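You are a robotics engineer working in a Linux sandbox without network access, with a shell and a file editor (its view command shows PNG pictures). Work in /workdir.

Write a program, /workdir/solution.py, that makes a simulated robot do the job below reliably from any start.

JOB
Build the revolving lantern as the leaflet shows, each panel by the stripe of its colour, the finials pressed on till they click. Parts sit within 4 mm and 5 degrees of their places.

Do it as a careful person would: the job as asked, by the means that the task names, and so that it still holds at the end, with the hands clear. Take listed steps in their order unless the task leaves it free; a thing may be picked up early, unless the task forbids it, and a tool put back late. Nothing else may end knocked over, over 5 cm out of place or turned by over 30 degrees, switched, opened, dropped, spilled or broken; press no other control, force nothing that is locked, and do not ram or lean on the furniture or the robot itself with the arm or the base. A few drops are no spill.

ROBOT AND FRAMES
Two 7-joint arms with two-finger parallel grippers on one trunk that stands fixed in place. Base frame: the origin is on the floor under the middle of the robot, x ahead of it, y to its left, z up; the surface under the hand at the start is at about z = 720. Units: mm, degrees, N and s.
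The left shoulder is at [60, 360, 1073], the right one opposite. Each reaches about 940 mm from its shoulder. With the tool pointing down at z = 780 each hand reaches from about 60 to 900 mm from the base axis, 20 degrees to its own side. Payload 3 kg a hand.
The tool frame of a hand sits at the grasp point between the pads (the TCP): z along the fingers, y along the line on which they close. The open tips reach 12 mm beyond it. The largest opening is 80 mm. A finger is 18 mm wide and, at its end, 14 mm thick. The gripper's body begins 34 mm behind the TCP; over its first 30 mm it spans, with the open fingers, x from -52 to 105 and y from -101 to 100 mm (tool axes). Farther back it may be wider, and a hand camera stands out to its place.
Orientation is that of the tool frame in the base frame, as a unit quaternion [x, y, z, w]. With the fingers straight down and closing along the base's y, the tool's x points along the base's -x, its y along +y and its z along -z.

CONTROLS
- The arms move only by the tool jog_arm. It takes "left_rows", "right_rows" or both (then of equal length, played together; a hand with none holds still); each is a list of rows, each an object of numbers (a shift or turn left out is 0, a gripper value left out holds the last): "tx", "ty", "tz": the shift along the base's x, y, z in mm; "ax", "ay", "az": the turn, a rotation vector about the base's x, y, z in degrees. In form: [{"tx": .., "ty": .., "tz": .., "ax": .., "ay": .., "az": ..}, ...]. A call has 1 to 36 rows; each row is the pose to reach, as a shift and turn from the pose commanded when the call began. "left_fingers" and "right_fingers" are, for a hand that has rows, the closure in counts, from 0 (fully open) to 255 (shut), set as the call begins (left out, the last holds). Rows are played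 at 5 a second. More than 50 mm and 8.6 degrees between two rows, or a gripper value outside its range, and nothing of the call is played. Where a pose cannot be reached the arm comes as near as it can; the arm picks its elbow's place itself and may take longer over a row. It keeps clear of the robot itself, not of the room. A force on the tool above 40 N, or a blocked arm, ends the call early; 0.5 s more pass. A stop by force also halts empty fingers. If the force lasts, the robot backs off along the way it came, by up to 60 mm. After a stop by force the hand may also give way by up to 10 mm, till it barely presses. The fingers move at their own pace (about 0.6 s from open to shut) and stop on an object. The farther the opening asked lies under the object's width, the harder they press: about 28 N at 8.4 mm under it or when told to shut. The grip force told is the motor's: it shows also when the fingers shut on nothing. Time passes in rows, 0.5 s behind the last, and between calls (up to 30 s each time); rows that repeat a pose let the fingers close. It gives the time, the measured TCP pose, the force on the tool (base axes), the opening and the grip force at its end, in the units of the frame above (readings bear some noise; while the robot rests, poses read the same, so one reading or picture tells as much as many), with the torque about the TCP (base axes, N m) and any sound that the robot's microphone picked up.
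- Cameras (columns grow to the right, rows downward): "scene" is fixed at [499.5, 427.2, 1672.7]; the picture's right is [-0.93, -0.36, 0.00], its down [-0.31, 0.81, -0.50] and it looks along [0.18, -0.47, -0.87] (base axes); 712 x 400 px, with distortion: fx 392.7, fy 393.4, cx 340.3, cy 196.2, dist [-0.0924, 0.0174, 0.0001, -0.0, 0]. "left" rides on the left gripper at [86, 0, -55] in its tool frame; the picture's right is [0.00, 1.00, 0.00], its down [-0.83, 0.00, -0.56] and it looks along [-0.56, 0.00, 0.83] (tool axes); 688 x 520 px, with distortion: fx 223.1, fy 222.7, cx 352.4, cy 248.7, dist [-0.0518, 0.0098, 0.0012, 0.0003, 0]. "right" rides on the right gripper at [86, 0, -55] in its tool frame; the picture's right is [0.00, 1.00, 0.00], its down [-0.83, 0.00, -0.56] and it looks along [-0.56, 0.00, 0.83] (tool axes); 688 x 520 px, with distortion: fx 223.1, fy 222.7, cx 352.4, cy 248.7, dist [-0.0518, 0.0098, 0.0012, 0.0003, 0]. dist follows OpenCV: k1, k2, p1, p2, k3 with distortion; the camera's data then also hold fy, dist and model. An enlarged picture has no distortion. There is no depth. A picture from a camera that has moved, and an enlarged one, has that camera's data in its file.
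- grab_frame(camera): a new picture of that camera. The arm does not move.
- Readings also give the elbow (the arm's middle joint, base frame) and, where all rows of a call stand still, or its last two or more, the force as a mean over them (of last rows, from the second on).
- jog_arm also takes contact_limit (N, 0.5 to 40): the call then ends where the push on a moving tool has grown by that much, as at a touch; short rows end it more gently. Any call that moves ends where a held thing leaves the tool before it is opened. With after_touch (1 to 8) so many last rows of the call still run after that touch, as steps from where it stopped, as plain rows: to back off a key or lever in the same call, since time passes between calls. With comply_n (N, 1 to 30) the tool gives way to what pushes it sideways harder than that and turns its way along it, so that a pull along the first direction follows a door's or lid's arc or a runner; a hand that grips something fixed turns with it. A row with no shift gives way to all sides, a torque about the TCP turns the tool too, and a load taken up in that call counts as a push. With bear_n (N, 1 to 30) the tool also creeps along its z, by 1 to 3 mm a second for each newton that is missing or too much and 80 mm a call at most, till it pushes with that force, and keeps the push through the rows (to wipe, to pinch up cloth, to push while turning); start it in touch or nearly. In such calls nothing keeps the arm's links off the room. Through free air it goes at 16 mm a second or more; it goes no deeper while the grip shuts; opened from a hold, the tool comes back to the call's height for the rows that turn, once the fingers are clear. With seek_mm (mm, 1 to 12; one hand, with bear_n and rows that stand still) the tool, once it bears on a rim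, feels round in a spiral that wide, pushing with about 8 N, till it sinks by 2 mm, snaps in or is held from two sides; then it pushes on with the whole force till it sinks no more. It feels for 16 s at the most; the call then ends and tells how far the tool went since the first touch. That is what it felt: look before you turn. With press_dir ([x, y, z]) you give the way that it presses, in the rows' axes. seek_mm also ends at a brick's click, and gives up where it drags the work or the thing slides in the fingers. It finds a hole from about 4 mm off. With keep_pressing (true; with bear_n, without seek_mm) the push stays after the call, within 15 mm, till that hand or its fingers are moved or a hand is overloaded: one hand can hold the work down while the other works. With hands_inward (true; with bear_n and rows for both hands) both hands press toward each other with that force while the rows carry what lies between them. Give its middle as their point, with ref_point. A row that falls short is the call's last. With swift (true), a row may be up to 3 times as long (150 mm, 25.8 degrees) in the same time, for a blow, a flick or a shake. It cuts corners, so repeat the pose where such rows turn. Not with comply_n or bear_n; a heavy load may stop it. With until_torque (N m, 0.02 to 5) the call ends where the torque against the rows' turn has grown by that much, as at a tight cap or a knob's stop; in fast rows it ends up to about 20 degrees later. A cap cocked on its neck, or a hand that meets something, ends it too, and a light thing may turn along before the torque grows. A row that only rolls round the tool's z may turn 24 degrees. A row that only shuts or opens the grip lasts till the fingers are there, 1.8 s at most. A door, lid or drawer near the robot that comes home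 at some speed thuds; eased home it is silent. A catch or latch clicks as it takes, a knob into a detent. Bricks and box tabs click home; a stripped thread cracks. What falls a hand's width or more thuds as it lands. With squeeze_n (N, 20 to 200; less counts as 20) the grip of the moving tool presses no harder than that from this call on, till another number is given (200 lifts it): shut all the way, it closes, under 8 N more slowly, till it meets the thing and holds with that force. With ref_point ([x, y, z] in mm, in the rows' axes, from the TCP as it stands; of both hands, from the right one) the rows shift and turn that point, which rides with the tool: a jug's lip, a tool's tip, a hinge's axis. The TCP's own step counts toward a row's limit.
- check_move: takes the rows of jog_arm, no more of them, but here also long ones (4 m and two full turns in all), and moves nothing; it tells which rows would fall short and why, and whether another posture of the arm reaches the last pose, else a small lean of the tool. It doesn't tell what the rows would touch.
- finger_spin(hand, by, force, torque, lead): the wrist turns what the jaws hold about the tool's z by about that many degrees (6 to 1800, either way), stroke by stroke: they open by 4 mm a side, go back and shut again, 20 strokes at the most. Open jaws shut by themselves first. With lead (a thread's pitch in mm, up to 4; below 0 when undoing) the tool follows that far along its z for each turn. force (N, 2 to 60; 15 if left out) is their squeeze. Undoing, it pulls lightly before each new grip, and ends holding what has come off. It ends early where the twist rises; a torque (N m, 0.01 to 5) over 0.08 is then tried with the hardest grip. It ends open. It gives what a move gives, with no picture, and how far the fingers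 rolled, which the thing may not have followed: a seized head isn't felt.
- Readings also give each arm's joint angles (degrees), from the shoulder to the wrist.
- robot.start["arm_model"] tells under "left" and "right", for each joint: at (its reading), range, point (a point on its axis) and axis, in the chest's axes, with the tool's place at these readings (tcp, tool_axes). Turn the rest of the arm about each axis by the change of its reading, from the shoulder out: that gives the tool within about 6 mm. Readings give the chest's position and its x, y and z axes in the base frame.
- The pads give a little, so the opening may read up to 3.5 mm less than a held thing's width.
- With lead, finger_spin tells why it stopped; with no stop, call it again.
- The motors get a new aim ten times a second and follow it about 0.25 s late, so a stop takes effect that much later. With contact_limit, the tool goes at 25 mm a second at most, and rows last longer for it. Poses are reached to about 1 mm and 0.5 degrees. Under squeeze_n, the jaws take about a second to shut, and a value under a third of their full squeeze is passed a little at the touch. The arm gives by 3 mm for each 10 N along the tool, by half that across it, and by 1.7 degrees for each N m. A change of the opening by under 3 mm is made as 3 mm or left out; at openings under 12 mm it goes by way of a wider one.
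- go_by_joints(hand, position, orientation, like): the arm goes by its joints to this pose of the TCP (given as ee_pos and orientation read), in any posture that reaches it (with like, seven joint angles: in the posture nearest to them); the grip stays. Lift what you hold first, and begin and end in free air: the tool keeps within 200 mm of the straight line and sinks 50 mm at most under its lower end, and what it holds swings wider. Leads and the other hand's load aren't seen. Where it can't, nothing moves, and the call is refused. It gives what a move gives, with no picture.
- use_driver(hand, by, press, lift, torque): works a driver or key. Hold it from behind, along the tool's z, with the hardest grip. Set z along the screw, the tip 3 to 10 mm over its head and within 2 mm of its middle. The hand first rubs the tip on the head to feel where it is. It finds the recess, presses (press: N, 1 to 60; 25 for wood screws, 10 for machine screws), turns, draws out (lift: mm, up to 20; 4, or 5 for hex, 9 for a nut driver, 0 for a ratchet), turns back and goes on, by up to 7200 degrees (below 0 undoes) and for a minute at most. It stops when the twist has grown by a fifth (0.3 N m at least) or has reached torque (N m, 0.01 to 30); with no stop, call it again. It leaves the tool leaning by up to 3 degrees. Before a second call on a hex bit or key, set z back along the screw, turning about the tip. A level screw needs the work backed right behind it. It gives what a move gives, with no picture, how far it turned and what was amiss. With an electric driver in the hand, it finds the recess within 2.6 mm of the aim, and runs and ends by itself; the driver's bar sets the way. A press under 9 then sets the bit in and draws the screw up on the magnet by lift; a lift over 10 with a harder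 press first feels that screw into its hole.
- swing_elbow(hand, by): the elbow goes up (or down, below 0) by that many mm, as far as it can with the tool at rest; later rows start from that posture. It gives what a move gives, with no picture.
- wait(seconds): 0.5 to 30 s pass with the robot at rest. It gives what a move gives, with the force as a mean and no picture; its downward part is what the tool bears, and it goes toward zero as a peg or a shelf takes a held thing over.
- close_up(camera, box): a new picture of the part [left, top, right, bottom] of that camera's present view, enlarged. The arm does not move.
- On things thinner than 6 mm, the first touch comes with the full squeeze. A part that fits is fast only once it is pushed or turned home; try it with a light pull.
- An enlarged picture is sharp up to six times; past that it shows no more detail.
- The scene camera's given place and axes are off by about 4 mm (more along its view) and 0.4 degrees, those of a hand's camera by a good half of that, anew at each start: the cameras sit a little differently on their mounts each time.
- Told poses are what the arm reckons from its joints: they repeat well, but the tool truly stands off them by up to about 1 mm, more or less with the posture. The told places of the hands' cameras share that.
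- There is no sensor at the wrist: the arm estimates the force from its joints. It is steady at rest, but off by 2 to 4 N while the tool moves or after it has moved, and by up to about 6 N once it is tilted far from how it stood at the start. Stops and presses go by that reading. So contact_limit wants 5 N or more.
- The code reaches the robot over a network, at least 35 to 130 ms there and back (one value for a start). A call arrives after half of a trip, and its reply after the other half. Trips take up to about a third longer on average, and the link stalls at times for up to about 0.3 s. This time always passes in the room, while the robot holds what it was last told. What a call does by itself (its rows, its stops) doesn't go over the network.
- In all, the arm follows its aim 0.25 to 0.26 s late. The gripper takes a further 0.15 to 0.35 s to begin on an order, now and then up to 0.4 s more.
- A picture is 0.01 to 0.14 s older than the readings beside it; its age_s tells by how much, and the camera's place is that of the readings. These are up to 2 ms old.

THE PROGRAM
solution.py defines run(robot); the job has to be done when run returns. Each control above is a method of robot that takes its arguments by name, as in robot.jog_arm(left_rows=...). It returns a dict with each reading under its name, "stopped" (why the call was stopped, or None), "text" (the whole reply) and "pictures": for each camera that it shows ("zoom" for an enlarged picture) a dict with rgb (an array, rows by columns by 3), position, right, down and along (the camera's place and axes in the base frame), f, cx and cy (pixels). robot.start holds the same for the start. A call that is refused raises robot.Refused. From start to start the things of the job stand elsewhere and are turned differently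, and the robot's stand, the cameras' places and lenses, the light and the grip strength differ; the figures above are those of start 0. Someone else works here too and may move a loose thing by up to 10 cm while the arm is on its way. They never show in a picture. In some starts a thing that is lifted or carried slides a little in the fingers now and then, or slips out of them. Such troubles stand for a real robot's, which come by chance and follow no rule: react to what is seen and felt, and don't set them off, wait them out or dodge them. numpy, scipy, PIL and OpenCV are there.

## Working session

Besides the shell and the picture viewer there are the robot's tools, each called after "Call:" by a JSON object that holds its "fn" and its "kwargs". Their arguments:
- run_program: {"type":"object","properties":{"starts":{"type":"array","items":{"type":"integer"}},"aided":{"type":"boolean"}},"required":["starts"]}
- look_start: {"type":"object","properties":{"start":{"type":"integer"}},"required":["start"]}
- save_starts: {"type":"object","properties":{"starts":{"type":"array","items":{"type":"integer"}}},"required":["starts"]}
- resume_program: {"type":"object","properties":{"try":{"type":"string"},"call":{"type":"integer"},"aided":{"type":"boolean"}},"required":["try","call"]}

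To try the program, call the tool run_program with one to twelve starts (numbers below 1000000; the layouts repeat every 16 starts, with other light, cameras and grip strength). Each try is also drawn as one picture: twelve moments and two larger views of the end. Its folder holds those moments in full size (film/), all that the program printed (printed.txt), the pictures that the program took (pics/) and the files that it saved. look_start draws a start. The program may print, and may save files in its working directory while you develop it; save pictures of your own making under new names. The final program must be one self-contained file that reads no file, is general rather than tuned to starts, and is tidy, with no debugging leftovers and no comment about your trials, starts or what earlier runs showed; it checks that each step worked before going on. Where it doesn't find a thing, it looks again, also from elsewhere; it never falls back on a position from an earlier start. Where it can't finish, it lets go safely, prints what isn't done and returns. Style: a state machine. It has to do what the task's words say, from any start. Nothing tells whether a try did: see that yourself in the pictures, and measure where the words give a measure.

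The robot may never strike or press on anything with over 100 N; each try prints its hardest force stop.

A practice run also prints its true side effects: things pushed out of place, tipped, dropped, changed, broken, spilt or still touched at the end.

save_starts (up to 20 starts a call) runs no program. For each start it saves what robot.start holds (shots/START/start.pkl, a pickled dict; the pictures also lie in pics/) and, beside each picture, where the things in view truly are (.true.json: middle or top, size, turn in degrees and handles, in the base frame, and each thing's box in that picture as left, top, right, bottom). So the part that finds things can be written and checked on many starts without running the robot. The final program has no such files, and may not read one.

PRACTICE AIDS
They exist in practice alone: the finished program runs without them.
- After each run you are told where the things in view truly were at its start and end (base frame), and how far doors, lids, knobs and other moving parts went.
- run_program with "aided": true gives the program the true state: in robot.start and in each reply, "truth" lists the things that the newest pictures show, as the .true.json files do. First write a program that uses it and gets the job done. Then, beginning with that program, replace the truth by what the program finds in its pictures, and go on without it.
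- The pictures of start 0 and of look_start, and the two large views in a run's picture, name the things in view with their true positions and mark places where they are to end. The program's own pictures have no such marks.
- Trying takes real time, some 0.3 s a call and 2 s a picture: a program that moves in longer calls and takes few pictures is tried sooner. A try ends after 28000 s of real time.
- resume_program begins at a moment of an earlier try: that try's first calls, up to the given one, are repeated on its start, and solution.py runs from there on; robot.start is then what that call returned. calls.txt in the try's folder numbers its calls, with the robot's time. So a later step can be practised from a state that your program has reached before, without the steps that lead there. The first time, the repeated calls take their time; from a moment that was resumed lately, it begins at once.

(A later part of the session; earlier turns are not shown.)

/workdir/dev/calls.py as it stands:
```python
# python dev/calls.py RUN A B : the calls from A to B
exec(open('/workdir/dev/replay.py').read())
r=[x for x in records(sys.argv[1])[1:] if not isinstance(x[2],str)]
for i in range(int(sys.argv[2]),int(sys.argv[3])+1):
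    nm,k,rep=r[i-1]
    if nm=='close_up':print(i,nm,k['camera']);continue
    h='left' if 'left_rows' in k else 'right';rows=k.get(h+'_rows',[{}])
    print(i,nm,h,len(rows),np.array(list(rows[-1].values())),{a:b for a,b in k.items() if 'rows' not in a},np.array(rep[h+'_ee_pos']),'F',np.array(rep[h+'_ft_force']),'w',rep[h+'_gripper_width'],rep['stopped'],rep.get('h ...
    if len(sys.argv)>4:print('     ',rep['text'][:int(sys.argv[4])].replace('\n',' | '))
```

```bash
cd /workdir && python dev/sum.py 019 > /tmp/s019.txt; grep -n "== 019_start39" /tmp/s019.txt; sed -n '/== 019_start39/,$p' /tmp/s019.txt | cut -c1-220
```

```text
143:== 019_start39 end t=1114 real=2489 cpu=231
== 019_start39 end t=1114 real=2489 cpu=231
   #28 task finial [-121.4 92.8 8.4] tilt 86 left c15.3 to [-182.2 59.8 2.1] tilt 8
  #62 task tea light [-189. 145.2 16.9] tilt 0 right c1.9 to [ 0. 30.7 22.3] tilt 1
     #86 unblock
   #86 task red panel [ 22. -225.8 59.4] tilt 1 right c4.0 to [ -13. -174.8 1.7] tilt 12
     #109 found red panel [ -31. -177.4 54. ] tilt 19
     #118 found yellow panel [ -48.8 -225. 56.7] tilt 5
  #357 task red panel [ -31. -177.4 54. ] tilt 19 right c3.5 to [-58.6 -0.9 27. ] tilt 0
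     #360 confirm quality 0.38 moved [-0.4 0.2 -0.2]
  #385 task yellow panel [ -48.8 -225. 56.7] tilt 5 right c1.6 to [ 0.1 -58.4 27.8] tilt 0
     #403 gauge q 0.67 fq 0.69 own [-0.7 -0.2 -4.6 0.1 0.1 0.2] whole [ 0.2 0.1 -0.8 -0. ]
     #412 lower left [0. 0.3 4.6]
     #417 lower left [0.9 0.5 4. ]
     #422 lower left [0.6 0.3 5. ]
     #426 PRINT Trouble: a yellow panel sticks in its seat.
  #451 task crown [ -0.2 269.6 11.7] tilt 0 left c2.3 to [ 0.2 0.1 148.1] tilt 0
     #468 gauge q 0.61 fq 0.66 own [ 1. 0.4 0.3 2.1 -10.6 -0. ] whole [-0.3 0.3 -0.1 -0.1]
     #468 PRINT Trouble: the crown has turned in the fingers.
     #486 gauge q 0.69 fq 0.65 own [-1.5 -1.5 0.9 -8.6 -4.6 -1.6] whole [-1.2 0.3 1.3 0. ]
     #486 PRINT Trouble: the crown has turned in the fingers.
     #497 gauge q 0.68 fq 0.61 own [ 0.6 -0.3 0.1 -2.8 -6.7 -0.9] whole [ 0.3 -1.1 -0.3 0.4]
     #497 PRINT Trouble: the crown has turned in the fingers.
     #515 enter depth -20.60 F [ 0.5 -2.5 -0.9]
     #529 enter depth -20.58 F [ 0. -1.6 -0.9]
     #543 enter depth -21.08 F [-0.4 -2.2 0.1]
     #557 enter depth -21.54 F [ 0.6 -2.9 0. ]
     #571 enter depth -1.91 F [-0.2 -3.3 1.7]
     #572 PRINT Trouble: a crown doesn't go into its seat.
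     #580 aside crown [ 1.1 275.8 27.2] tilt 45 q 0.09 off [ 2.5 -4.3 2.9]
     #589 found crown [ 3.2 270.4 10.9] tilt 0
  #589 task crown [ 3.2 270.4 10.9] tilt 0 left c2.5 to [ -0.2 -1.4 146.6] tilt 0
     #604 gauge q 0.69 fq 0.65 own [-1.3 1.3 -0.1 2.6 5.8 -1.1] whole [0. 0.5 0. 0.2]
     #611 gauge q 0.66 fq 0.67 own [-0.3 0.6 -0.9 7.9 1.6 -2.5] whole [-0.2 -0.1 0. 0. ]
     #611 PRINT Trouble: the crown has turned in the fingers.
     #619 aside crown [ 1.7 272.6 25.8] tilt 16 q 0.19 off [ 0. -2.1 -1.1]
     #628 found crown [ 3.6 269.8 11. ] tilt 0
  #628 task crown [ 3.6 269.8 11. ] tilt 0 left c4.4 to [ -0.6 -1.2 148.1] tilt 0
     #636 gauge q 0.73 fq 0.68 own [-1. -0.3 -0.6 -0.2 5.6 0.2] whole [ 0.5 0.2 -1.1 0.1]
     #639 gauge q 0.71 fq 0.68 own [-1.2 0.6 0.5 -0.1 9. 0.3] whole [-0.9 -0. -0.2 0.3]
     #639 PRINT Trouble: the crown has turned in the fingers.
     #649 gauge q 0.64 fq 0.64 own [-0.5 0.6 -0.6 2.7 6. -1.3] whole [-0.1 0.1 0.5 0. ]
     #656 gauge q 0.62 fq 0.67 own [-0.7 0.2 -1.3 7. 7.4 -3.7] whole [ 0.2 -0.4 0.2 0. ]
     #656 PRINT Trouble: the crown has turned in the fingers.
     #664 PRINT Not in place: crown, finial, finial, finial, finial.
   tasks 19 snaps 0 max off 2.4 turned 2.9 min q 0.51
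== 019_start40 end t=350 real=730 cpu=135
   #44 task finial [-140.9 -76.7 8.3] tilt 85 left c16.4 to [-182.6 -160.1 2.9] tilt 14
     #48 PRINT Trouble: the fingers met something on the way to a finial.
     #59 found finial [-140. -76.8 6.7] tilt 84
   #59 task finial [-140. -76.8 6.7] tilt 84 left c18.8 to [-182.2 129.9 3. ] tilt 14
     #63 PRINT Trouble: the fingers met something on the way to a finial.
     #74 found finial [-140. -76.5 7.5] tilt 84
   #74 task finial [-140. -76.5 7.5] tilt 84 right c20.2 to [-182.6 -160.1 3.5] tilt 19
     #77 PRINT Trouble: the fingers met something on the way to a finial.
     #87 found finial [-139.9 -76.7 7. ] tilt 84
   #87 task finial [-139.9 -76.7 7. ] tilt 84 left c21.2 to [-182.2 129.9 3. ] tilt 14
     #91 PRINT Trouble: the fingers met something on the way to a finial.
     #102 found finial [-140. -76.6 7.3] tilt 84
   #102 task finial [-140. -76.6 7.3] tilt 84 right c23.8 to [-182.6 -160.1 3.5] tilt 19
     #105 PRINT Trouble: the fingers met something on the way to a finial.
     #115 found finial [-140.1 -76.5 6.8] tilt 84
   #115 task finial [-140.1 -76.5 6.8] tilt 84 left c24.4 to [-182.2 129.9 3. ] tilt 14
     #119 PRINT Trouble: the fingers met something on the way to a finial.
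     #130 found finial [-140. -76.5 6.7] tilt 84
   #130 task finial [-140. -76.5 6.7] tilt 84 left c28.1 to [-182.2 129.9 3. ] tilt 14
     #134 PRINT Trouble: the fingers met something on the way to a finial.
     #135 PRINT Not in place: tea light, tea light, spindle, carousel, post, post, post, post, red panel, yellow panel, yellow panel, red panel, crown, finial, finial, finial,
== 019_start41 end t=500 real=930 cpu=105
   #76 task base [-0. -0. 14.] tilt 0 right c1.1 to [-44. 0. 0.] tilt 0
     #81 push off [-54.8 0.4 0.9] way [-43.2 0.8 -0. ] F [6.3 0.5 3.7]
  #111 task tea light [ 88.1 -131.7 16.7] tilt 0 right c12.7 to [-42.1 -31.6 22.3] tilt 0
     #122 gauge q 0.44 fq 0.75 own [ 1.3 0.1 -1.6 0.4 1.3 -0. ] whole [ 0.5 0.2 -0. 0.1]
     #131 enter depth 1.94 F [-4.9 -0.6 4.4]
  #136 task spindle [-144.3 400.1 58.9] tilt 0 left c2.8 to [-41.8 -0.2 7.2] tilt 0
     #162 unblock
   #162 task yellow panel [ 21.1 -363.3 59.9] tilt 2 right c6.0 to [ -13.6 -412.8 1.6] tilt 12
     #183 found red panel [ -49.4 -362.3 56.6] tilt 5
     #192 found yellow panel [ -30.7 -412.4 54. ] tilt 18
  #192 task carousel [ 94.4 -347.4 33.2] tilt 1 right c2.6 to [-40.9 0.8 72.8] tilt 0
     #195 PRINT Trouble: the fingers met something on the way to a carousel.
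     #206 found carousel [ 95.2 -346.3 31.5] tilt 0
  #206 task carousel [ 95.2 -346.3 31.5] tilt 0 right c5.7 to [-40.9 0.8 72.8] tilt 0
     #208 confirm quality 0.69 moved [ 3.4 -2.5 0.9]
  #208 task carousel [ 98.6 -348.8 32.4] tilt 0 right c6.2 to [-40.9 0.8 72.8] tilt 0
     #211 PRINT Trouble: the fingers met something on the way to a carousel.
     #222 found carousel [ 95.5 -346.6 31.8] tilt 0
  #222 task carousel [ 95.5 -346.6 31.8] tilt 0 right c7.2 to [-40.9 0.8 72.8] tilt 0
     #225 PRINT Trouble: the fingers met something on the way to a carousel.
     #235 found carousel [ 96.4 -346.7 32.2] tilt 0
  #237 task carousel [ 99.4 -348.5 32.5] tilt 0 right c9.2 to [-40.9 0.8 72.8] tilt 0
     #240 PRINT Trouble: the fingers met something on the way to a carousel.
     #250 found carousel [ 96.4 -346.8 32.4] tilt 0
  #250 task carousel [ 96.4 -346.8 32.4] tilt 0 right c9.6 to [-40.9 0.8 72.8] tilt 0
     #253 PRINT Trouble: the fingers met something on the way to a carousel.
     #263 found carousel [ 96.1 -347. 32.8] tilt 0
  #263 task carousel [ 96.1 -347. 32.8] tilt 0 right c9.5 to [-40.9 0.8 72.8] tilt 0
     #266 PRINT Trouble: the fingers met something on the way to a carousel.
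     #276 found carousel [ 96.6 -346.9 32.7] tilt 0
  #276 task carousel [ 96.6 -346.9 32.7] tilt 0 right c10.4 to [-40.9 0.8 72.8] tilt 0
     #279 PRINT Trouble: the fingers met something on the way to a carousel.
     #280 PRINT Not in place: carousel, post, post, post, post, red panel, yellow panel, yellow panel, red panel, crown, finial, finial, finial, finial.
   tasks 18 snaps 0 max off 0.3 turned 0.8 min q 0.44
== 019_start42 end t=898 real=1755 cpu=106
   #29 task finial [-135. 82. 8.2] tilt 86 left c16.6 to [-182.4 110. 2.9] tilt 14
   #65 task finial [-143. -34.7 8. ] tilt 89 right c20.3 to [-172.4 -60. 2.9] tilt 14
  #287 task red panel [ -43.3 -362.6 57.6] tilt 0 right c4.6 to [58.1 -0.1 28.3] tilt 0
     #290 confirm quality 0.42 moved [ 0.2 0.5 -0.7]
  #496 task finial [-184.6 109.7 13. ] tilt 0 right c0.4 to [-57.1 -58. 155.7] tilt 0
     #520 push way [ 0.1 0.4 -0. ] yaw 0.34
     #522 PRINT The lantern is built.
   tasks 21 snaps 4 max off 2.8 turned 3.3 min q 0.52
== 019_start43 end t=994 real=1974 cpu=186
  #28 task finial [-118.1 15.4 8.1] tilt 87 left c12.5 to [-182.2 -29.9 2.9] tilt 14
     #31 PRINT Trouble: the fingers met something on the way to a finial.
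     #43 found finial [-118.4 15.2 7.1] tilt 88
  #55 task finial [-111.5 76.4 8.6] tilt 87 right c11.0 to [-170.8 93.8 9.1] tilt 87
     #68 aside finial [-184.8 96.9 9.4] tilt 87 q 0.26 off [-2.5 -1.7 -0.1]
     #78 found finial [-176.8 93.8 6.8] tilt 86
   #78 task finial [-176.8 93.8 6.8] tilt 86 left c16.8 to [-181.6 100.1 3. ] tilt 14
  #89 task tea light [ -63.2 -122.6 16.2] tilt 1 right c2.7 to [-0. 30.6 22.5] tilt 1
     #102 gauge q 0.43 fq 0.75 own [ 1.5 -1.5 -1.9 0.4 0.6 0.1] whole [-1.6 -1.6 -0.4 0.2]
  #167 task carousel [-105.1 -452.7 26.4] tilt 14 right c0.8 to [ 0.6 -1.2 72.9] tilt 0
     #178 gauge q 0.71 fq 0.70 own [-0.5 -2.1 4.9 -1.4 0.9 0.2] whole [-2.1 0.1 -0.7 0. ]
  #219 task post [-145.4 249.5 79.6] tilt 0 right c1.4 to [ 57.1 -58.9 6.6] tilt 0
     #245 inspect off 1.49 turned 4.81 at [ 57.3 -58.4 9.3]
  #298 task red panel [ -43.6 -363.4 59.1] tilt 2 right c6.9 to [59.1 -1.2 29.1] tilt 0
     #325 inspect off 4.64 turned 2.32 at [55.9 1.4 29.6]
     #328 inspect off 3.53 turned 2.11 at [57. 0.8 29. ]
  #508 task finial [-181.4 100.5 13.5] tilt 1 right c0.4 to [-57.8 -60. 154.9] tilt 0
     #532 push way [ 2. 1.3 -0. ] yaw 0.56
     #541 push way [-0.9 0.4 -0. ] yaw 0.09
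     #542 PRINT The lantern is built.
   tasks 21 snaps 4 max off 4.6 turned 4.8 min q 0.43
```

```bash
cd /workdir && cat src/c_parts.py
```

```text
# ----------------------------------------------------------------------------------------------
# The kinds of things. Each has its origin in the middle of its underside and z up its axis.
# ----------------------------------------------------------------------------------------------
TABLE_TOP = 720.0
BOARD_THICKNESS = 12.0
BASE_HEIGHT = 28.0
POST_OFFSET = 58.0         # from the lantern's axis to a post's, along either side
WELL_OFFSET = 31.0
WELL_DEPTH = 6.0
TENON_LENGTH = 20.0
BAR_LENGTH = 120.0         # of the grooved part of a post
PEG_LENGTH = 18.0
SPINDLE_DEPTH = 21.0       # how far the spindle's foot sinks into the base
CAROUSEL_LIFT = 44.0       # how high the carousel's rim hangs over the base
CROWN_THICKNESS = 8.0
LEAFLET_SLOPE = 65.0
ANY, DARK, WHITE, RED, YELLOW, GOLD, WOOD, PALE = range(8)
CORNERS = [(1, 1), (-1, 1), (-1, -1), (1, -1)]


def edgelets(points, tangents, first, second, outward, colour):
    """Rows that each describe a short piece of an edge.

    It shows where just one of the faces with the normals first and second is turned to the eye.
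    The colour lies on the side that outward points away from."""
    return np.hstack([np.broadcast_to(column, np.shape(points))
                      for column in (points, tangents, first, second, outward)]
                     + [np.full((len(points), 1), colour)])


def spaced(start, end, spacing):
    start, end = np.array(start, float), np.array(end, float)
    count = max(1, round(np.linalg.norm(end - start) / spacing))
    return start + np.outer((np.arange(count) + 0.5) / count, end - start)


def box_edges(solid, spacing, colour):
    rows = []
    for along in range(3):
        tangent, one, other = np.roll(solid.frame[:3, :3].T, -along, 0)
        half = np.roll(solid.half, -along)
        for a, b in CORNERS:
            middle = solid.frame[:3, 3] + a * half[1] * one + b * half[2] * other
            points = spaced(middle - half[0] * tangent, middle + half[0] * tangent, spacing)
            rows.append(edgelets(points, tangent, a * one, b * other, a * one + b * other, colour))
    return np.vstack(rows)


def lathe_edges(profile, spacing, colour, facets=48):
    """The edges of a turned body whose profile runs up its outside as (radius, height)."""
    radial, rows = circle(facets), []
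    around = np.cross(UP, radial)
    profile = np.array(profile, float)
    slopes = [unit(step) for step in np.diff(profile, axis=0)]
    normals = [radial * dh - UP * dr for dr, dh in slopes]
    before, after = (turn((0, 0, sign * 180 / facets)).T for sign in (-1, 1))
    for i, (dr, dh) in enumerate(slopes):
        if abs(dh) > 0.1:
            rows += [edgelets(radial * r + UP * h, radial * dr + UP * dh, normals[i] @ before,
                              normals[i] @ after, normals[i], colour)
                     for r, h in spaced(profile[i], profile[i + 1], spacing)]
        if i and slopes[i - 1][0] * dh > slopes[i - 1][1] * dr:
            r, h = profile[i]
            rim = edgelets(radial * r + UP * h, around, normals[i - 1], normals[i],
                           normals[i - 1] + normals[i], colour)
            rows.append(rim[::max(1, round(spacing * facets / (6.3 * r)))])
    return np.vstack(rows)


def ring_mark(middle, radius, spacing, colour, facing=UP):
    """The border of a round patch or hole in a level face."""
    radial = circle(max(8, round(6.3 * radius / spacing)))
    return edgelets(middle + radius * radial, np.cross(UP, radial), facing, 0.0, radial, colour)


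def frame_mark(middle, across, along, spacing, colour, inside=True):
    """The border of a rectangle with these half sides, seen from where their product points."""
    middle, across, along = (np.array(vector, float) for vector in (middle, across, along))
    facing = unit(np.cross(across, along))
    return np.vstack([edgelets(spaced(middle + out - side, middle + out + side, spacing),
                               unit(side), facing, 0.0, unit(out) * (1 if inside else -1), colour)
                      for out, side in ((across, along), (-across, along),
                                        (along, across), (-along, across))])


def spots(colour, xs, ys, zs):
    """Rows of a point and the colour that shows there."""
    return np.array([(x, y, z, colour) for x in xs for y in ys for z in zs], float)


def ring_spots(colour, radius, height, count=8):
    return np.c_[circle(count) * radius + UP * height, np.full(count, colour)]


class Grip:
    """A way to hold a thing: the tool's pose in the thing's frame, and what speaks against it."""

    def __init__(self, tool, width, penalty):
        self.tool, self.width, self.penalty = tool, width, penalty


def grips(width, holds, leans, rolls=(0,), penalty=0.0):
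    """Grips that close along the thing's y; each hold is a point for the pads and its penalty."""
    result = []
    for (point, extra), lean, roll, spin in itertools.product(holds, leans, rolls, (0, 180)):
        rotation = tool_rotation(0, lean, spin, roll)
        cost = penalty + extra + 0.05 * abs(lean) + 0.2 * abs(roll) + spin / 180
        if lean or not spin:
            result.append(Grip(pose(point - PAD_MIDDLE * rotation[:, 2], rotation), width, cost))
    return result


class Kind:
    """What is known of a kind of thing.

    Turns tells how many turns about z leave it the same. It is sought where the colours of its
    inner spots show and those of its outer ones don't. Its rests are its poses on a level support:
    upright, and turned by each of the falls, the first of which lays it down."""

    def __init__(self, name, solids, edges=(), turns=1, inner=(), outer=(), falls=(), ways=()):
        self.name, self.solids, self.turns = name, solids, turns
        self.is_round = turns > 4
        self.edges = np.vstack(edges) if edges else None
        self.inner = np.vstack(inner) if inner else None
        self.outer = np.vstack(outer) if outer else None
        self.grips = sorted(ways, key=lambda grip: grip.penalty)
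        self.symmetries = np.array([flat_pose(0, 0, 0, 360 * i / turns) for i in range(turns)])
        self.skin = np.vstack([solid.skin(max(6.0, solid.reach / 10)) for solid in solids])
        self.middle = (self.skin.min(0) + self.skin.max(0)) / 2
        self.radius = float(np.linalg.norm(self.skin - self.middle, axis=1).max())
        self.top = UP * self.skin[:, 2].max()
        self.rests = [np.eye(4)] + [
            pose(np.r_[-(fall @ self.middle)[:2], -(self.skin @ fall[2]).min()], fall)
            for fall in map(turn, falls)]

    def twin(self, frame, like):
        """Of the poses in which it looks as at the frame, the one nearest to another."""
        relative = frame[:3, :3].T @ like[:3, :3]
        yaw = heading((relative[0, 0] + relative[1, 1], relative[1, 0] - relative[0, 1]))
        return frame @ flat_pose(0, 0, 0, yaw - (0 if self.is_round else wrapped(yaw, 360 / self.turns)))


def tilts(*angles, axis=(0, 1, 0)):
    return np.outer(angles, axis)


def make_board():
    slab = box((-162, 162), (-421, 421), (0, BOARD_THICKNESS))
    return Kind("board", [slab], [frame_mark(UP * BOARD_THICKNESS, (162, 0, 0), (0, 421, 0), 20, PALE)],
                turns=2)


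def make_leaflet():
    leaning = pose(rotation=turn((0, 90 - LEAFLET_SLOPE, 0)))
    sheet = box((0, 2), (-210, 210), (0, 297)).moved(leaning)
    backing = box((2, 40), (-210, 210), (0, 297)).moved(leaning)
    inner = spots(WHITE, [0], np.linspace(-200, 200, 9), (8, 40, 100))
    outer = np.vstack([spots(WHITE, [0], (-222, 222), (100, 150, 200)),
                       spots(WHITE, [-16], np.linspace(-200, 200, 9), [-6])])
    for rows in (inner, outer):
        rows[:, :3] = apply(leaning, rows[:, :3])
    return Kind("leaflet", [sheet, backing], [box_edges(sheet, 15, WHITE)], 1, [inner], [outer])


def make_base():
    top = BASE_HEIGHT
    block = box((-80, 80), (-80, 80), (0, top))
    edges = [box_edges(block, 8, ANY), ring_mark(UP * top, 6.3, 3, DARK)]
    inner, outer = [], []
    for side in (-1, 1):
        edges += [frame_mark((71 * side, 0, top), (5, 0, 0), (0, 40, 0), 4, RED),
                  frame_mark((0, 71 * side, top), (40, 0, 0), (0, 5, 0), 4, YELLOW)]
        along = np.linspace(-34, 34, 5)
        inner += [spots(RED, [71 * side], along, [top]), spots(YELLOW, along, [71 * side], [top])]
        outer += [spots(RED, [50 * side], along, [top]), spots(YELLOW, along, [50 * side], [top])]
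    edges += [frame_mark((POST_OFFSET * x, POST_OFFSET * y, top), (6.4, 0, 0), (0, 6.4, 0), 4, DARK)
              for x, y in CORNERS]
    ways = []
    for lean in (-20, -10, 0, 10, 20):
        lowest = turn((0, -lean, 0)) @ (-7 * np.sign(lean), 0, PAD_MIDDLE - FINGER_TIP)
        ways += grips(2 * WELL_OFFSET - 30, [(UP * (top - WELL_DEPTH) - lowest, 0)], [lean])
    return Kind("base", [block], edges, 2, inner, outer, (), ways)


def make_tea_light():
    edges = [lathe_edges([(0, 0), (17.5, 0), (17.5, 17.4), (0, 17.4)], 4, WHITE),
             ring_mark(UP * 17.4, 17.5, 2.5, WHITE),
             lathe_edges([(2.4, 18), (3.5, 22), (3.6, 26), (2.7, 30.5), (1.4, 33), (0, 34)], 3, YELLOW)]
    holds = [((x, 0, h), abs(x) / 3 + abs(h - 16) / 3) for x in (0, -5, 5) for h in (16, 19)]
    ways = grips(35, holds, (-10, 0, 10, 15, 20, 25, 30, 35, 40), (0, -10, 10))
    ways += grips(35, [((x, 0, 12), 4) for x in (0, -4)], (45, 55, 65))
    ways += grips(35, [((-4, 0, 9), 4)], (90, 115, 140))
    return Kind("tea light", [cylinder(17.5, (0, 17.4)), cylinder(3, (17.4, 33))], edges, 36,
                [ring_spots(WHITE, 12, 14)], [ring_spots(WHITE, 27, 14)],
                tilts(90, 137), ways)


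def make_spindle():
    edges = [lathe_edges([(0, 0), (5.2, 0), (6, 1), (6, 46), (3.8, 46), (3.8, 112), (0.7, 118),
                          (0, 118)], 3, WOOD)]
    heights = (34, 42, 58, 74, 90, 106)
    ways = grips(7.6, [((0, 0, 94), 0), ((-6.5, 0, 94), 6)], range(0, 71, 10))
    ways += grips(7.6, [((-6.5, 0, 62), 8)], (70, 90, 110)) + grips(12, [((-6, 0, 30), 8)], (70, 90, 110))
    return Kind("spindle", [cylinder(6, (0, 46)), cylinder(3.8, (46, 113)), cylinder(1, (113, 118))],
                edges, 24, [spots(WOOD, [0], [0], heights)],
                [ring_spots(WOOD, 9, height, 4) for height in heights[2:]],
                tilts(90, 78, 102, 62, 118), ways)


def make_carousel():
    edges = [lathe_edges([(0, 0), (28.5, 0), (28.5, 54), (0, 54)], 4, ANY),
             ring_mark(UP * 54, 28.5, 4, ANY), ring_mark(UP * 67.5, 5.9, 2, WOOD),
             lathe_edges([(6.3, 58), (6.3, 67)], 2, WOOD)]
    holds = [((x, 0, h), abs(x) / 2 + (h - 66) / 2) for x in (0, -4, 4) for h in (66.5, 68, 69.5)]
    return Kind("carousel", [cylinder(28.5, (0, 54.5)), cylinder(6.3, (54.5, 68))], edges, 36,
                [ring_spots(RED, 18, 54)], [ring_spots(RED, 40, 54)], tilts(90, 152),
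                grips(12.8, holds, range(-10, 81, 10)) + grips(57, [((-6, 0, 40), 10)], (60, 90, 120, 150)))


def make_post():
    top = TENON_LENGTH + BAR_LENGTH
    bars = [box((2.5 * x, 9.5 * x), (2.5 * y, 9.5 * y), (TENON_LENGTH, top)) for x, y in CORNERS]
    tenon = box((-6, 6), (-6, 6), (0, TENON_LENGTH))
    core = box((-5, 5), (-5, 5), (TENON_LENGTH, top))
    end = top + PEG_LENGTH
    edges = [box_edges(bar, 5, WOOD) for bar in bars] + [
        box_edges(tenon, 3, WOOD), lathe_edges([(4.1, top), (4.1, end - 3), (2.45, end), (0, end)], 3, WOOD)]
    heights = (40, 80, 120, 136)
    ways = grips(19, [((0, 0, 127), 0), ((-4, 0, 127), 4)], range(0, 71, 10))
    ways += grips(19, [((-4, 0, height), 8) for height in (115, 80, 45)], (65, 90, 115))
    return Kind("post", bars + [tenon, core, cylinder(4.1, (top, end))], edges, 4,
                [spots(WOOD, (-5, 5), (-5, 5), heights)],
                [ring_spots(WOOD, 22, height, 6) for height in heights[1:]],
                tilts(90, 81, 99, 70, 110, 55, 125), ways)


def make_panel(name, colour):
    sheet = box((-52, 52), (-1.5, 1.5), (0, 118))
    edges = [box_edges(sheet, 5, WOOD)]
    edges += [frame_mark((0, 1.5 * side, 59), (-42.5 * side, 0, 0), (0, 0, 50), 8, colour)
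              for side in (-1, 1)]
    inner = [spots(colour, (-31, 31), [0], (30, 44, 76, 92)), spots(colour, (-16, 0, 16), [0], [100])]
    outer = [spots(colour, (-60, 60), [0], (44, 76, 100)), spots(colour, (-30, 0, 30), [0], [128]),
             spots(colour, (-30, 0, 30), (-14, 14), [104])]
    holds = [((x, 0, h), abs(x) / 15 + (h - 109) / 2) for x in (0, -20, 20, 38) for h in (109, 113)]
    return Kind(name, [sheet], edges, 2, inner, outer, tilts(90, 78, 62, 45, 28, 14, axis=(1, 0, 0)),
                grips(3, holds, (0, 5, 10, 20, 30, 40)))


def make_crown():
    top = CROWN_THICKNESS
    beams = [box((-73, 73), (47, 73), (0, top)).moved(flat_pose(0, 0, 0, 90 * i)) for i in range(4)]
    edges = [box_edges(box((-73, 73), (-73, 73), (0, top)), 6, RED),
             frame_mark(UP * top, (47, 0, 0), (0, 47, 0), 6, RED, inside=False)]
    edges += [ring_mark((POST_OFFSET * x, POST_OFFSET * y, top), 5.8, 4, ANY) for x, y in CORNERS]
    along = (-40, 0, 40)
    inner = [spots(RED, along, (-60, 60), [top]), spots(RED, (-60, 60), along, [top]),
             spots(RED, (-68, 68), (-68, 68), [top])]
    outer = [spots(RED, along, (-84, 84), [top]), spots(RED, (-84, 84), along, [top]),
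             spots(RED, (-34, 34), (-34, 0, 34), [top])]
    holds = [((0, y, h), (h - 7) / 2) for y in (-60, 60) for h in (7, 11.3)]
    return Kind("crown", beams, edges, 4, inner, outer, tilts(8, 18, 32, 50),
                grips(26, holds, range(0, 41, 10)))


def make_finial():
    profile = [(0, 0), (7.5, 0), (8.1, 0.6), (8.3, 11.3), (8.7, 14.5), (8, 17), (7.1, 19), (5.8, 21),
               (3.5, 23), (1.2, 24.5), (0, 24.7)]
    holds = [((x, 0, h), abs(x) / 4 + (h - 15) / 2) for x in (0, -4.5, 4.5) for h in (15, 18)]
    ways = grips(18, holds, range(0, 91, 5))
    for skew, width in ((0, 18), (-25, 21), (25, 21), (90, 25)):
        across = pose((0, 0, 13), turn((0, -90, 0)) @ turn((0, 0, skew)))
        ways += [Grip(across @ grip.tool, width, grip.penalty)
                 for grip in grips(width, [(4 * UP, 4 + min(abs(skew), 2))], (-25, -12, 0, 12, 25))]
    return Kind("finial", [cylinder(8.1, (0, 17)), cylinder(5, (17, 22)), cylinder(1, (22, 25))],
                [lathe_edges(profile, 1.5, GOLD)], 36, [spots(YELLOW, (-3, 3), (-3, 3), (6, 14))],
                [ring_spots(YELLOW, 19, 10)], tilts(87), ways)


BOARD, LEAFLET, BASE = make_board(), make_leaflet(), make_base()
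TEA_LIGHT, SPINDLE, CAROUSEL = make_tea_light(), make_spindle(), make_carousel()
POST, CROWN, FINIAL = make_post(), make_crown(), make_finial()
RED_PANEL, YELLOW_PANEL = make_panel("red panel", RED), make_panel("yellow panel", YELLOW)
RAILS = Kind("rails", [box((-40, 40), (2 * side, 11 * side), (0, 19)) for side in (-1, 1)])
BATTENS = Kind("battens", [box((-95, 95), (28 * side, 47 * side), (0, 8)) for side in (-1, 1)])
RACK = Kind("rack", [cylinder(28, (0, 20))])
TABLE = box((300, 1500), (-1200, 1200), (TABLE_TOP - 200, TABLE_TOP))


class Thing:
    """A thing on the table, where it was last seen or put."""

    def __init__(self, kind, frame):
        self.kind, self.pose = kind, frame
        self.views = []                # good pictures of it where it is now
        self.support = None            # the thing that it leans on
        self.sunk = 0.0                # how far it has to be lifted to come free
        self.in_doubt = False          # whether it may be somewhere else

    def middle(self):
        return apply(self.pose, self.kind.middle)

    def skin(self):
        return apply(self.pose, self.kind.skin)

    def solids(self):
        return [solid.moved(self.pose) for solid in self.kind.solids]
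```

```bash
cd /workdir && cat src/f_scene.py
```

```text
# ----------------------------------------------------------------------------------------------
# Finding the things on the table.
# ----------------------------------------------------------------------------------------------
BOARD_TOP = TABLE_TOP + BOARD_THICKNESS
WORK_AREA = (450, -750), (1100, 600)
RESTING = (5, 5, 0.5, 0.5, 0.5, 10)         # how far off a first guess of a pose may be
TIPPED = (5, 5, 5, 15, 15, 15)
GOOD_FIT = 0.42
EDGE_ON_FIT = 0.25
POLISH_TRIES = 50
PANELS = (RED_PANEL, YELLOW_PANEL)
KIT = {RED_PANEL: 2, YELLOW_PANEL: 2, CROWN: 1, CAROUSEL: 1, POST: 4, SPINDLE: 1, TEA_LIGHT: 2,
       FINIAL: 4}
STANDS = {RED_PANEL: RAILS, YELLOW_PANEL: RAILS, POST: RACK, SPINDLE: RACK, CROWN: BATTENS}
KIT_ROOM = box((-210, 110), (-480, 440), (0, 165))      # around the base


def regauged(thing):
    """Turns a round thing about its axis so that its y lies level."""
    if thing.kind.is_round and 3 < tilt_of(thing.pose) < 177:
        level = thing.pose[:3, :3].T @ np.cross(UP, thing.pose[:3, 2])
        thing.pose = thing.pose @ flat_pose(0, 0, 0, heading(level) - 90)


class Scene(Cell):
    """The cell, and the means to learn what stands where in it."""

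    def __init__(self, robot):
        super().__init__(robot)
        self.base = self.board = None

    def every(self, kind):
        return [thing for thing in self.things if thing.kind is kind]

    def best_views(self, thing, views, count=4):
        """The sharpest views of a thing, each from another place."""
        skin, solids, rated = thing.skin()[::1 + len(thing.kind.skin) // 40], self.solids(thing), []
        for view in views:
            sharpness = view.focus / view.project(thing.middle())[1]
            seen = view.shows(skin, solids).mean()
            if seen > 0.25:
                rated.append((seen ** 2 * sharpness, view))
        chosen = []
        for _, view in sorted(rated, key=lambda pair: -pair[0]):
            if all(distance(view.told, other.told) > 5 for other in chosen):
                chosen.append(view)
        return chosen[:count]

    def measure(self, thing, views, spread, reaches=(8.0,), judges=None):
        """Fits a thing to views from where it is believed to be, and gives the fit's quality."""
        fit = Fit(views, [thing], self.solids(thing))
        freedom = fit.free([thing], spread, pose(thing.middle()))
        for reach in reaches:
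            fit.search(freedom, reach)
        if len(views) > 1:
            fit.free_views(views, 0.4, 0.03)
        fit.refine()
        regauged(thing)
        return fit.quality(thing, judges)

    def guesses(self, kind, frame, fallen):
        """The poses worth trying for a kind around a rough one, with their spreads and handicaps."""
        middle, upright = apply(frame, kind.middle), tilt_of(frame) < 1
        yield (frame, RESTING, 0.0) if upright else (frame, TIPPED, 0.03)
        if kind is CROWN and upright:
            for height in (BOARD_TOP, BOARD_TOP + 8):
                yield pose(np.r_[frame[:2, 3], height], frame[:3, :3]), RESTING, 0.0
        if kind is POST and upright:
            for yaw in (22.5, 45, 67.5):
                yield frame @ flat_pose(0, 0, 0, yaw), RESTING, 0.0
        if kind is FINIAL or (kind in (TEA_LIGHT, CAROUSEL) and fallen):
            floor = round(Thing(kind, frame).skin()[:, 2].min())
            for rest in kind.rests:
                for yaw in range(0, 360, 45 if tilt_of(rest) > 1 else 360):
                    yield flat_pose(*middle[:2], floor, yaw) @ rest, (3, 3, 0.7, 2, 2, 20), 0.0
        if kind in (TEA_LIGHT, CAROUSEL) and self.board:
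            local = apply(inverse(self.board.pose), middle)
            beyond = np.abs(local[:2]) - self.board.kind.solids[0].half[:2]
            for axis in np.flatnonzero(np.abs(beyond) < kind.radius):
                outward = self.board.pose[:3, axis] * np.sign(local[axis])
                for tilt in (15, 30, 45):
                    rotation = turn(tilt * np.cross(UP, outward))
                    centre = np.r_[middle[:2], BOARD_TOP - 5 + kind.middle[2]]
                    yield pose(centre - rotation @ kind.middle, rotation), TIPPED, 0.04

    def identify(self, kind, frame, views, fallen=False):
        """The best fit of a kind near a rough pose: the thing and the fit's quality."""
        views = self.best_views(Thing(kind, frame), views)
        best = Thing(kind, frame), 0.0
        for start, spread, handicap in self.guesses(kind, frame, fallen) if views else ():
            thing = Thing(kind, start)
            reach = 8.0 + kind.radius / 20
            quality = self.measure(thing, views, spread, (reach, reach / 2)) - handicap
            if quality > best[1]:
                best = thing, quality
        best[0].views = views
        return self.polish(*best) if fallen and best[1] > GOOD_FIT / 2 else best

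    def polish(self, thing, quality):
        """Starts a fit anew from poses all around the best so far that doesn't cut into things."""
        kind, random = thing.kind, np.random.default_rng(0)
        firm = [TABLE] + [solid for other in self.things if other.kind.edges is not None for solid in other.solids()]

        def cut(other):
            return 0.03 * max(0.0, -least_gap(other.skin(), firm) - 2)

        quality, idle = quality - cut(thing), 0
        while idle < POLISH_TRIES:
            spin = turn(random.normal(size=3) * (5, 5, 25 if kind is POST else 5) * max(1, 40 / kind.radius))
            over = turn((180 * (kind in (POST, SPINDLE) and idle % 3 == 2), 0, 0))
            shift = random.normal(size=3) * np.ptp(kind.skin, axis=0).clip(50) / 10
            other = Thing(kind, thing.pose @ pose(kind.middle + shift, spin @ over) @ pose(-kind.middle))
            value = self.measure(other, thing.views, TIPPED, (12.0, 6.0)) - cut(other)
            idle = 0 if value > quality + 0.01 else idle + 1
            if value > quality:
                thing.pose, quality = other.pose, value
        return thing, quality

    def find(self, kind, count, views, area, heights, fallen=False):
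        """Seeks things of a kind in an area of the views, notes them and gives them."""
        covered = [solid for thing in self.things for solid in thing.solids()
                   if thing.kind not in (BOARD, RACK, BATTENS)]
        found, rests = [], kind.rests if fallen or kind is FINIAL else kind.rests[:1]
        for frame, score in ColourMap(views, covered, *area).candidates(kind, rests, heights, 2 * count + 3):
            taken = [solid for thing in self.every(kind) for solid in thing.solids()]
            if least_gap(Thing(kind, frame).skin(), taken) < 0:
                continue
            thing, quality = self.identify(kind, frame, views, fallen)
            self.note("find", thing, score=score, quality=quality)  #dev
            if quality > GOOD_FIT + 0.05 * fallen and least_gap(thing.skin(), taken) > -1.5:
                found.append(thing)
                self.things.append(thing)
                if len(found) == count:
                    break
        return found

    def note(self, *what, **values):  #dev
        pass  #dev

    def calibrate(self, views):
        """Finds how each camera sits on its mount from views of the base, taken all round."""
        views = [view for view in views if view.shows(self.base.skin()[::9]).mean() > 0.8]
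        fit = Fit(views, [self.base], self.solids(self.base))
        fit.free([self.base], (5, 5, 0.5, 0.02, 0.02, 3))
        mounts = {hand: fit.free([view for view in views if view.hand is hand], (1.5, 1.5, 3, 0.25, 0.25, 0.25))
                  for hand in self.hands}
        fit.refine((6.0, 5.0, 3.5))
        fit.free_views(views, 0.35, 0.03)
        fit.refine()
        for hand, mount in mounts.items():
            hand.mount_error = hand.mount_error @ mount.motion()
        quality = fit.quality(self.base)
        for view in views:
            view.pose = view.told @ view.hand.mount_error
        return quality

    def balance(self, views):
        """Takes the board's colour in each camera from the ground around the base."""
        ring = np.vstack([apply(self.base.pose, circle(60) * radius) for radius in (120, 135, 150)])
        for hand in self.hands:
            samples = [view.sample(view.project(ring)[0][None])[0, view.shows(ring, self.solids())]
                       for view in views if view.hand is hand]
            samples = np.vstack(samples + [BOARD_COLOUR])
            bright = samples[samples[:, 1] >= np.percentile(samples[:, 1], 35)]
            whole = bright[bright.max(1) < 250] if (bright.max(1) < 250).sum() > 20 else bright
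            hand.board_colour = np.median(whole / whole[:, 1:2], 0) * np.median(bright[:, 1])

    def find_base(self):
        """Finds the base in a wide view, from where the hands are or from above the table."""
        table = np.array([(x, y, BOARD_TOP) for x in (500, 950) for y in (-350, 350)])
        places = [(hand, None) for hand in self.hands]
        places += [(hand, pose((500, hand.arm.side * y, 1100), tool_rotation(0, 10)))
                   for y in (120, 300) for hand in self.hands[::-1]]
        for hand, place in places:
            if place is not None:
                self.travel(hand, place)
            found = self.find(BASE, 1, [self.picture(hand, table)], WORK_AREA, [BOARD_TOP])
            if found:
                found[0].pose = BASE.twin(found[0].pose, np.eye(4))
                return found[0]
        raise Trouble("the base is nowhere to be seen")

    def region(self, xs, ys, z):
        """The corners of a rectangle that lies as given from the base."""
        return self.base.pose[:3, 3] + [(x, y, z) for x in xs for y in ys]

    def tour(self, stops):
        """Views of some regions from each stop, which is a hand and what it is to face."""
        views = []
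        for hand, regions, *wishes in stops:
            if self.face(hand, regions[0], *wishes, hidden_by=[]):
                views += [self.picture(hand, region, 20) for region in regions]
        return views

    def find_kit(self, views):
        """Seeks the parts that are still missing, and tells whether none is missing now."""
        middle = self.base.pose[:2, 3]
        area = middle + (-300, -560), middle + (220, 520)
        for kind, count in KIT.items():
            missing = count - len(self.every(kind))
            heights = {CROWN: [BOARD_TOP + 8], TEA_LIGHT: [BOARD_TOP, TABLE_TOP],
                       CAROUSEL: [BOARD_TOP, TABLE_TOP]}.get(kind, [BOARD_TOP])
            for thing in self.find(kind, missing, views, area, heights) if missing else ():
                if kind in STANDS:
                    yaw = yaw_of((self.board if kind is CROWN else thing).pose)
                    self.things.append(Thing(STANDS[kind], flat_pose(*thing.pose[:2, 3], BOARD_TOP, yaw)))
        return all(len(self.every(kind)) == count for kind, count in KIT.items())

    def take_stock(self):
        """Looks over the table, calibrates the cameras and finds all the parts."""
        self.things, self.unexplored = [], [box((450, 1200), (-700, 700), (TABLE_TOP, 1000))]
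        self.base = self.find_base()
        middle = self.base.pose[:3, 3]
        self.board = Thing(BOARD, pose(middle + (-41, 0, -BOARD_THICKNESS)))
        self.things = [self.base, self.board]
        leaflet = Thing(LEAFLET, pose(middle + (135, 20, -BOARD_THICKNESS)))
        self.unexplored = [KIT_ROOM.moved(pose(middle))] + leaflet.solids()
        base, centre = self.region((-80, 80), (-80, 80), 28), self.region((-230, 110), (-170, 170), 8)
        right, left = self.region((-240, 130), (-490, -90), 8), self.region((-230, 110), (90, 430), 50)
        far = self.region((-40, 150), (-490, -90), 8)
        views = self.tour([
            (self.right, [right, base], 200, 55, 400, 0), (self.right, [base, centre], 180, 55, 290, 0),
            (self.right, [base, centre], -90, 55, 290, 90), (self.right, [far, right, base], 0, 80, 380, 180),
            (self.left, [left, base], 170, 50, 380, 0), (self.left, [base, centre], 135, 55, 290, 0),
            (self.left, [base, centre], 90, 55, 290, -90), (self.left, [left, base], 0, 80, 400, 180)])
        if self.calibrate(views) < GOOD_FIT:
            raise Trouble("the views of the base don't agree")
        self.balance(views)
        self.board.pose = pose(self.base.pose[:3, 3] + (-41, 0, -BOARD_THICKNESS))
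        self.measure(self.board, views, (30, 30, 0.02, 0.02, 0.02, 2), (40, 15, 6))
        wide = [view for view in views if view.focus < 500]
        behind = middle[:2] + (60, -350), middle[:2] + (420, 350)
        if not self.find(LEAFLET, 1, wide, behind, [TABLE_TOP]):
            self.things.append(leaflet)
        del self.unexplored[1:]
        for y in (-290, -440, -150, 0, 200, None):
            if self.find_kit(views):
                self.unexplored = []
                return
            if y is None:
                raise Trouble("not all the parts are to be seen")
            hand = self.right if middle[1] + y < 0 else self.left
            near, far = (self.region(xs, (y - 110, y + 110), 8) for xs in ((-240, 0), (-40, 170)))
            views += self.tour([(hand, [far, near], 0, 75, 270, 180),
                                (hand, [near, far], 90 * hand.arm.side, 55, 280)])

    def confirm(self, thing, hand):
        """Measures a thing anew in a picture from a hand near it; tells whether it is still there."""
        view, believed = self.picture(hand, thing.skin(), 22), thing.pose
        views = [view] + self.best_views(thing, thing.views, 3)
        fit = Fit(views, [thing], self.solids(thing))
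        fit.free([thing], (1.5, 1.5, 0.7, 1.5, 1.5, 2), pose(thing.middle()))
        fit.free_views(views[1:], 1.0, 0.1)
        whole = fit.free(views[1:] + [thing], (1.2, 1.2, 0.5, 0.02, 0.02, 0.02), pose(thing.middle()))
        fit.search(whole, 4.0, views=[view])
        fit.refine()
        quality = fit.quality(thing, [view])
        self.note("confirm", thing, views=[view], quality=quality, moved=thing.middle() - apply(believed, thing.kind.middle))  #dev
        if quality < GOOD_FIT:
            thing.pose = believed
        return quality >= (EDGE_ON_FIT if thing.kind in PANELS else GOOD_FIT)

    def seek(self, thing):
        """Finds a thing again that may not be where it was believed to be, looking ever wider."""
        centre, views = np.r_[thing.middle()[:2], BOARD_TOP], []
        hands = sorted(self.hands, key=lambda hand: np.linalg.norm(hand.arm.shoulder - centre))
        heights = [BOARD_TOP, TABLE_TOP] + [apply(other.pose, other.kind.top)[2] for other in self.things
                                            if other.kind in (BASE, CROWN) and other is not thing]
        self.things.remove(thing)
        self.unexplored = [cylinder(100 + thing.kind.radius, (0, thing.kind.top[2])).moved(pose(centre))]
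        try:
            for span, hand in ((130, hands[0]), (260, hands[0]), (260, hands[1]), (450, hands[0])):
                region = centre + [(x * span, y * span, 0) for x, y in CORNERS]
                core = centre + (region - centre) * 90 / span
                views += self.tour([(hand, [core, region], azimuth + span / 4, elevation, 190 + span / 2)
                                    for azimuth, elevation in ((150, 60), (40, 75), (-90, 65))])
                near, quality = self.identify(thing.kind, thing.pose, views, True)
                self.note("find", near, quality=quality)  #dev
                if quality > GOOD_FIT + 0.08:
                    self.things.append(near)
                elif not self.find(thing.kind, 1, views, (centre[:2] - span, centre[:2] + span), heights, True):
                    continue
                found = self.things.pop()
                self.note("found", found, views=found.views)  #dev
                thing.pose, thing.views, thing.in_doubt = found.pose, found.views, False
                return
        finally:
            self.things.append(thing)
            self.unexplored = []
        raise Lost(f"a {thing.kind.name} is lost")
```

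```bash
cd /workdir && ls runs/019_start41 runs/019_start41/ov | head -80; python dev/calls.py 019_start41 190 197 200; python dev/calls.py 019_start41 206 212 200
```

```text
runs/019_start41:
calls.txt
film
film.png
log.txt
ov
pics
printed.txt
replies.pkl
solution.py

runs/019_start41/ov:
032_confirm.jpg
041_aside.jpg
043_confirm.jpg
052_aside.jpg
055_confirm.jpg
064_aside.jpg
067_confirm.jpg
076_aside.jpg
078_confirm.jpg
089_confirm.jpg
097_gauge.jpg
100_gauge.jpg
106_gauge.jpg
111_gauge.jpg
114_confirm.jpg
122_gauge.jpg
125_gauge.jpg
131_gauge.jpg
136_gauge.jpg
139_confirm.jpg
147_gauge.jpg
150_gauge.jpg
156_gauge.jpg
162_gauge.jpg
165_confirm.jpg
183_found.jpg
192_found.jpg
194_confirm.jpg
206_found.jpg
208_confirm.jpg
210_confirm.jpg
222_found.jpg
224_confirm.jpg
235_found.jpg
237_confirm.jpg
239_confirm.jpg
250_found.jpg
252_confirm.jpg
263_found.jpg
265_confirm.jpg
276_found.jpg
278_confirm.jpg
190 jog_arm right 4 [   5.1 -120.2   10.8   18.     8.7    0. ] {} [ 805.8 -557.2  908.5] F [ 0.2  1.6 -1.1] w 19.4 None None
      time_s: 338.6 | left_ee_pos: [420.4, 468.8, 1120.2] | left_orientation: [0.0, 1.0, -0.003, 0.001] | left_ft_force: [0.6, 1.9, 0.3] | left_ft_torque: [-0.33, 0.25, 0.06] | left_gripper_width: 23.0 | left_gripper_f
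191 close_up right
192 close_up right
193 jog_arm right 19 [  97.2   79.1  -69.    29.7  -23.1 -126.8] {'right_fingers': 163} [ 903.6 -477.1  839.5] F [-1.2  1.2 -0.9] w 29.5 None None
      time_s: 348.0 | left_ee_pos: [420.0, 468.7, 1120.2] | left_orientation: [0.0, 1.0, -0.003, 0.001] | left_ft_force: [0.1, 2.2, 0.4] | left_ft_torque: [-0.35, 0.11, 0.04] | left_gripper_width: 23.0 | left_gripper_f
194 close_up right
195 jog_arm right 7 [  2.6   0.2 -39.9  -0.2   1.1   0. ] {'contact_limit': 8.0} [ 905.8 -477.   803. ] F [0.  1.  0.6] w 29.5 stopped in row 7 (right hand): the force on the tool changed by as much as was asked; the commanded pose now lies on the row's line, as far along as the tool got None
      time_s: 350.6 | left_ee_pos: [420.0, 468.8, 1120.1] | left_orientation: [0.0, 1.0, -0.003, 0.001] | left_ft_force: [-0.4, 2.1, -0.1] | left_ft_torque: [-0.33, 0.07, 0.04] | left_gripper_width: 23.0 | left_gripper
196 jog_arm right 5 [ 0.   0.  36.8  0.   0.   0. ] {'contact_limit': 14.0} [ 906.2 -477.2  839.2] F [-0.9  2.2 -1. ] w 29.5 None None
      time_s: 352.7 | left_ee_pos: [420.1, 468.8, 1120.1] | left_orientation: [0.0, 1.0, -0.003, 0.001] | left_ft_force: [-0.3, 2.2, -0.1] | left_ft_torque: [-0.34, 0.08, 0.03] | left_gripper_width: 23.0 | left_gripper
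197 jog_arm right 8 [-56.  -57.5  61.9  31.8  14.7 -27.4] {} [ 849.8 -534.4  901.3] F [-1.2  1.4 -1.7] w 29.5 None None
      time_s: 355.0 | left_ee_pos: [420.0, 468.7, 1120.1] | left_orientation: [0.0, 1.0, -0.003, 0.001] | left_ft_force: [1.5, 1.6, 0.2] | left_ft_torque: [-0.33, 0.24, 0.07] | left_gripper_width: 23.0 | left_gripper_f
206 close_up right
207 jog_arm right 21 [  21.6   31.   -74.5   46.9    1.2 -137.2] {'right_fingers': 163} [ 904.1 -475.2  837.5] F [-1.3 -0.3 -0.4] w 29.5 None None
      time_s: 374.9 | left_ee_pos: [419.8, 468.7, 1120.0] | left_orientation: [0.0, 1.0, -0.003, 0.001] | left_ft_force: [1.6, 2.1, -0.8] | left_ft_torque: [-0.23, 0.24, 0.03] | left_gripper_width: 23.0 | left_gripper_
208 close_up right
209 jog_arm right 3 [ 3.6 -2.3  0.9 -0.1  0.2 -0.5] {'right_fingers': 163} [ 907.8 -478.5  838.7] F [-1.4  0.2 -0.2] w 29.5 None None
      time_s: 376.9 | left_ee_pos: [419.8, 468.7, 1120.0] | left_orientation: [0.0, 1.0, -0.003, 0.001] | left_ft_force: [0.5, 1.8, -0.8] | left_ft_torque: [-0.17, 0.13, 0.01] | left_gripper_width: 23.0 | left_gripper_
210 close_up right
211 jog_arm right 7 [ -0.4   0.2 -39.7  -0.1   0.2   0. ] {'contact_limit': 8.0} [ 908.3 -478.1  802.8] F [-3.   0.8  1.7] w 29.5 stopped in row 7 (right hand): the force on the tool changed by as much as was asked; the commanded pose now lies on the row's line, as far along as the tool got None
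      time_s: 379.5 | left_ee_pos: [419.8, 468.7, 1120.0] | left_orientation: [0.0, 1.0, -0.003, 0.001] | left_ft_force: [0.5, 1.7, -0.6] | left_ft_torque: [-0.16, 0.14, 0.01] | left_gripper_width: 23.0 | left_gripper_
212 jog_arm right 5 [ 0.   0.  36.2  0.   0.   0. ] {'contact_limit': 14.0} [ 908.4 -477.9  838.7] F [-1.3  1.9 -1.2] w 29.5 None None
      time_s: 381.6 | left_ee_pos: [419.9, 468.6, 1120.0] | left_orientation: [0.0, 1.0, -0.003, 0.001] | left_ft_force: [1.2, 2.4, -0.3] | left_ft_torque: [-0.23, 0.21, 0.01] | left_gripper_width: 23.0 | left_gripper_
```

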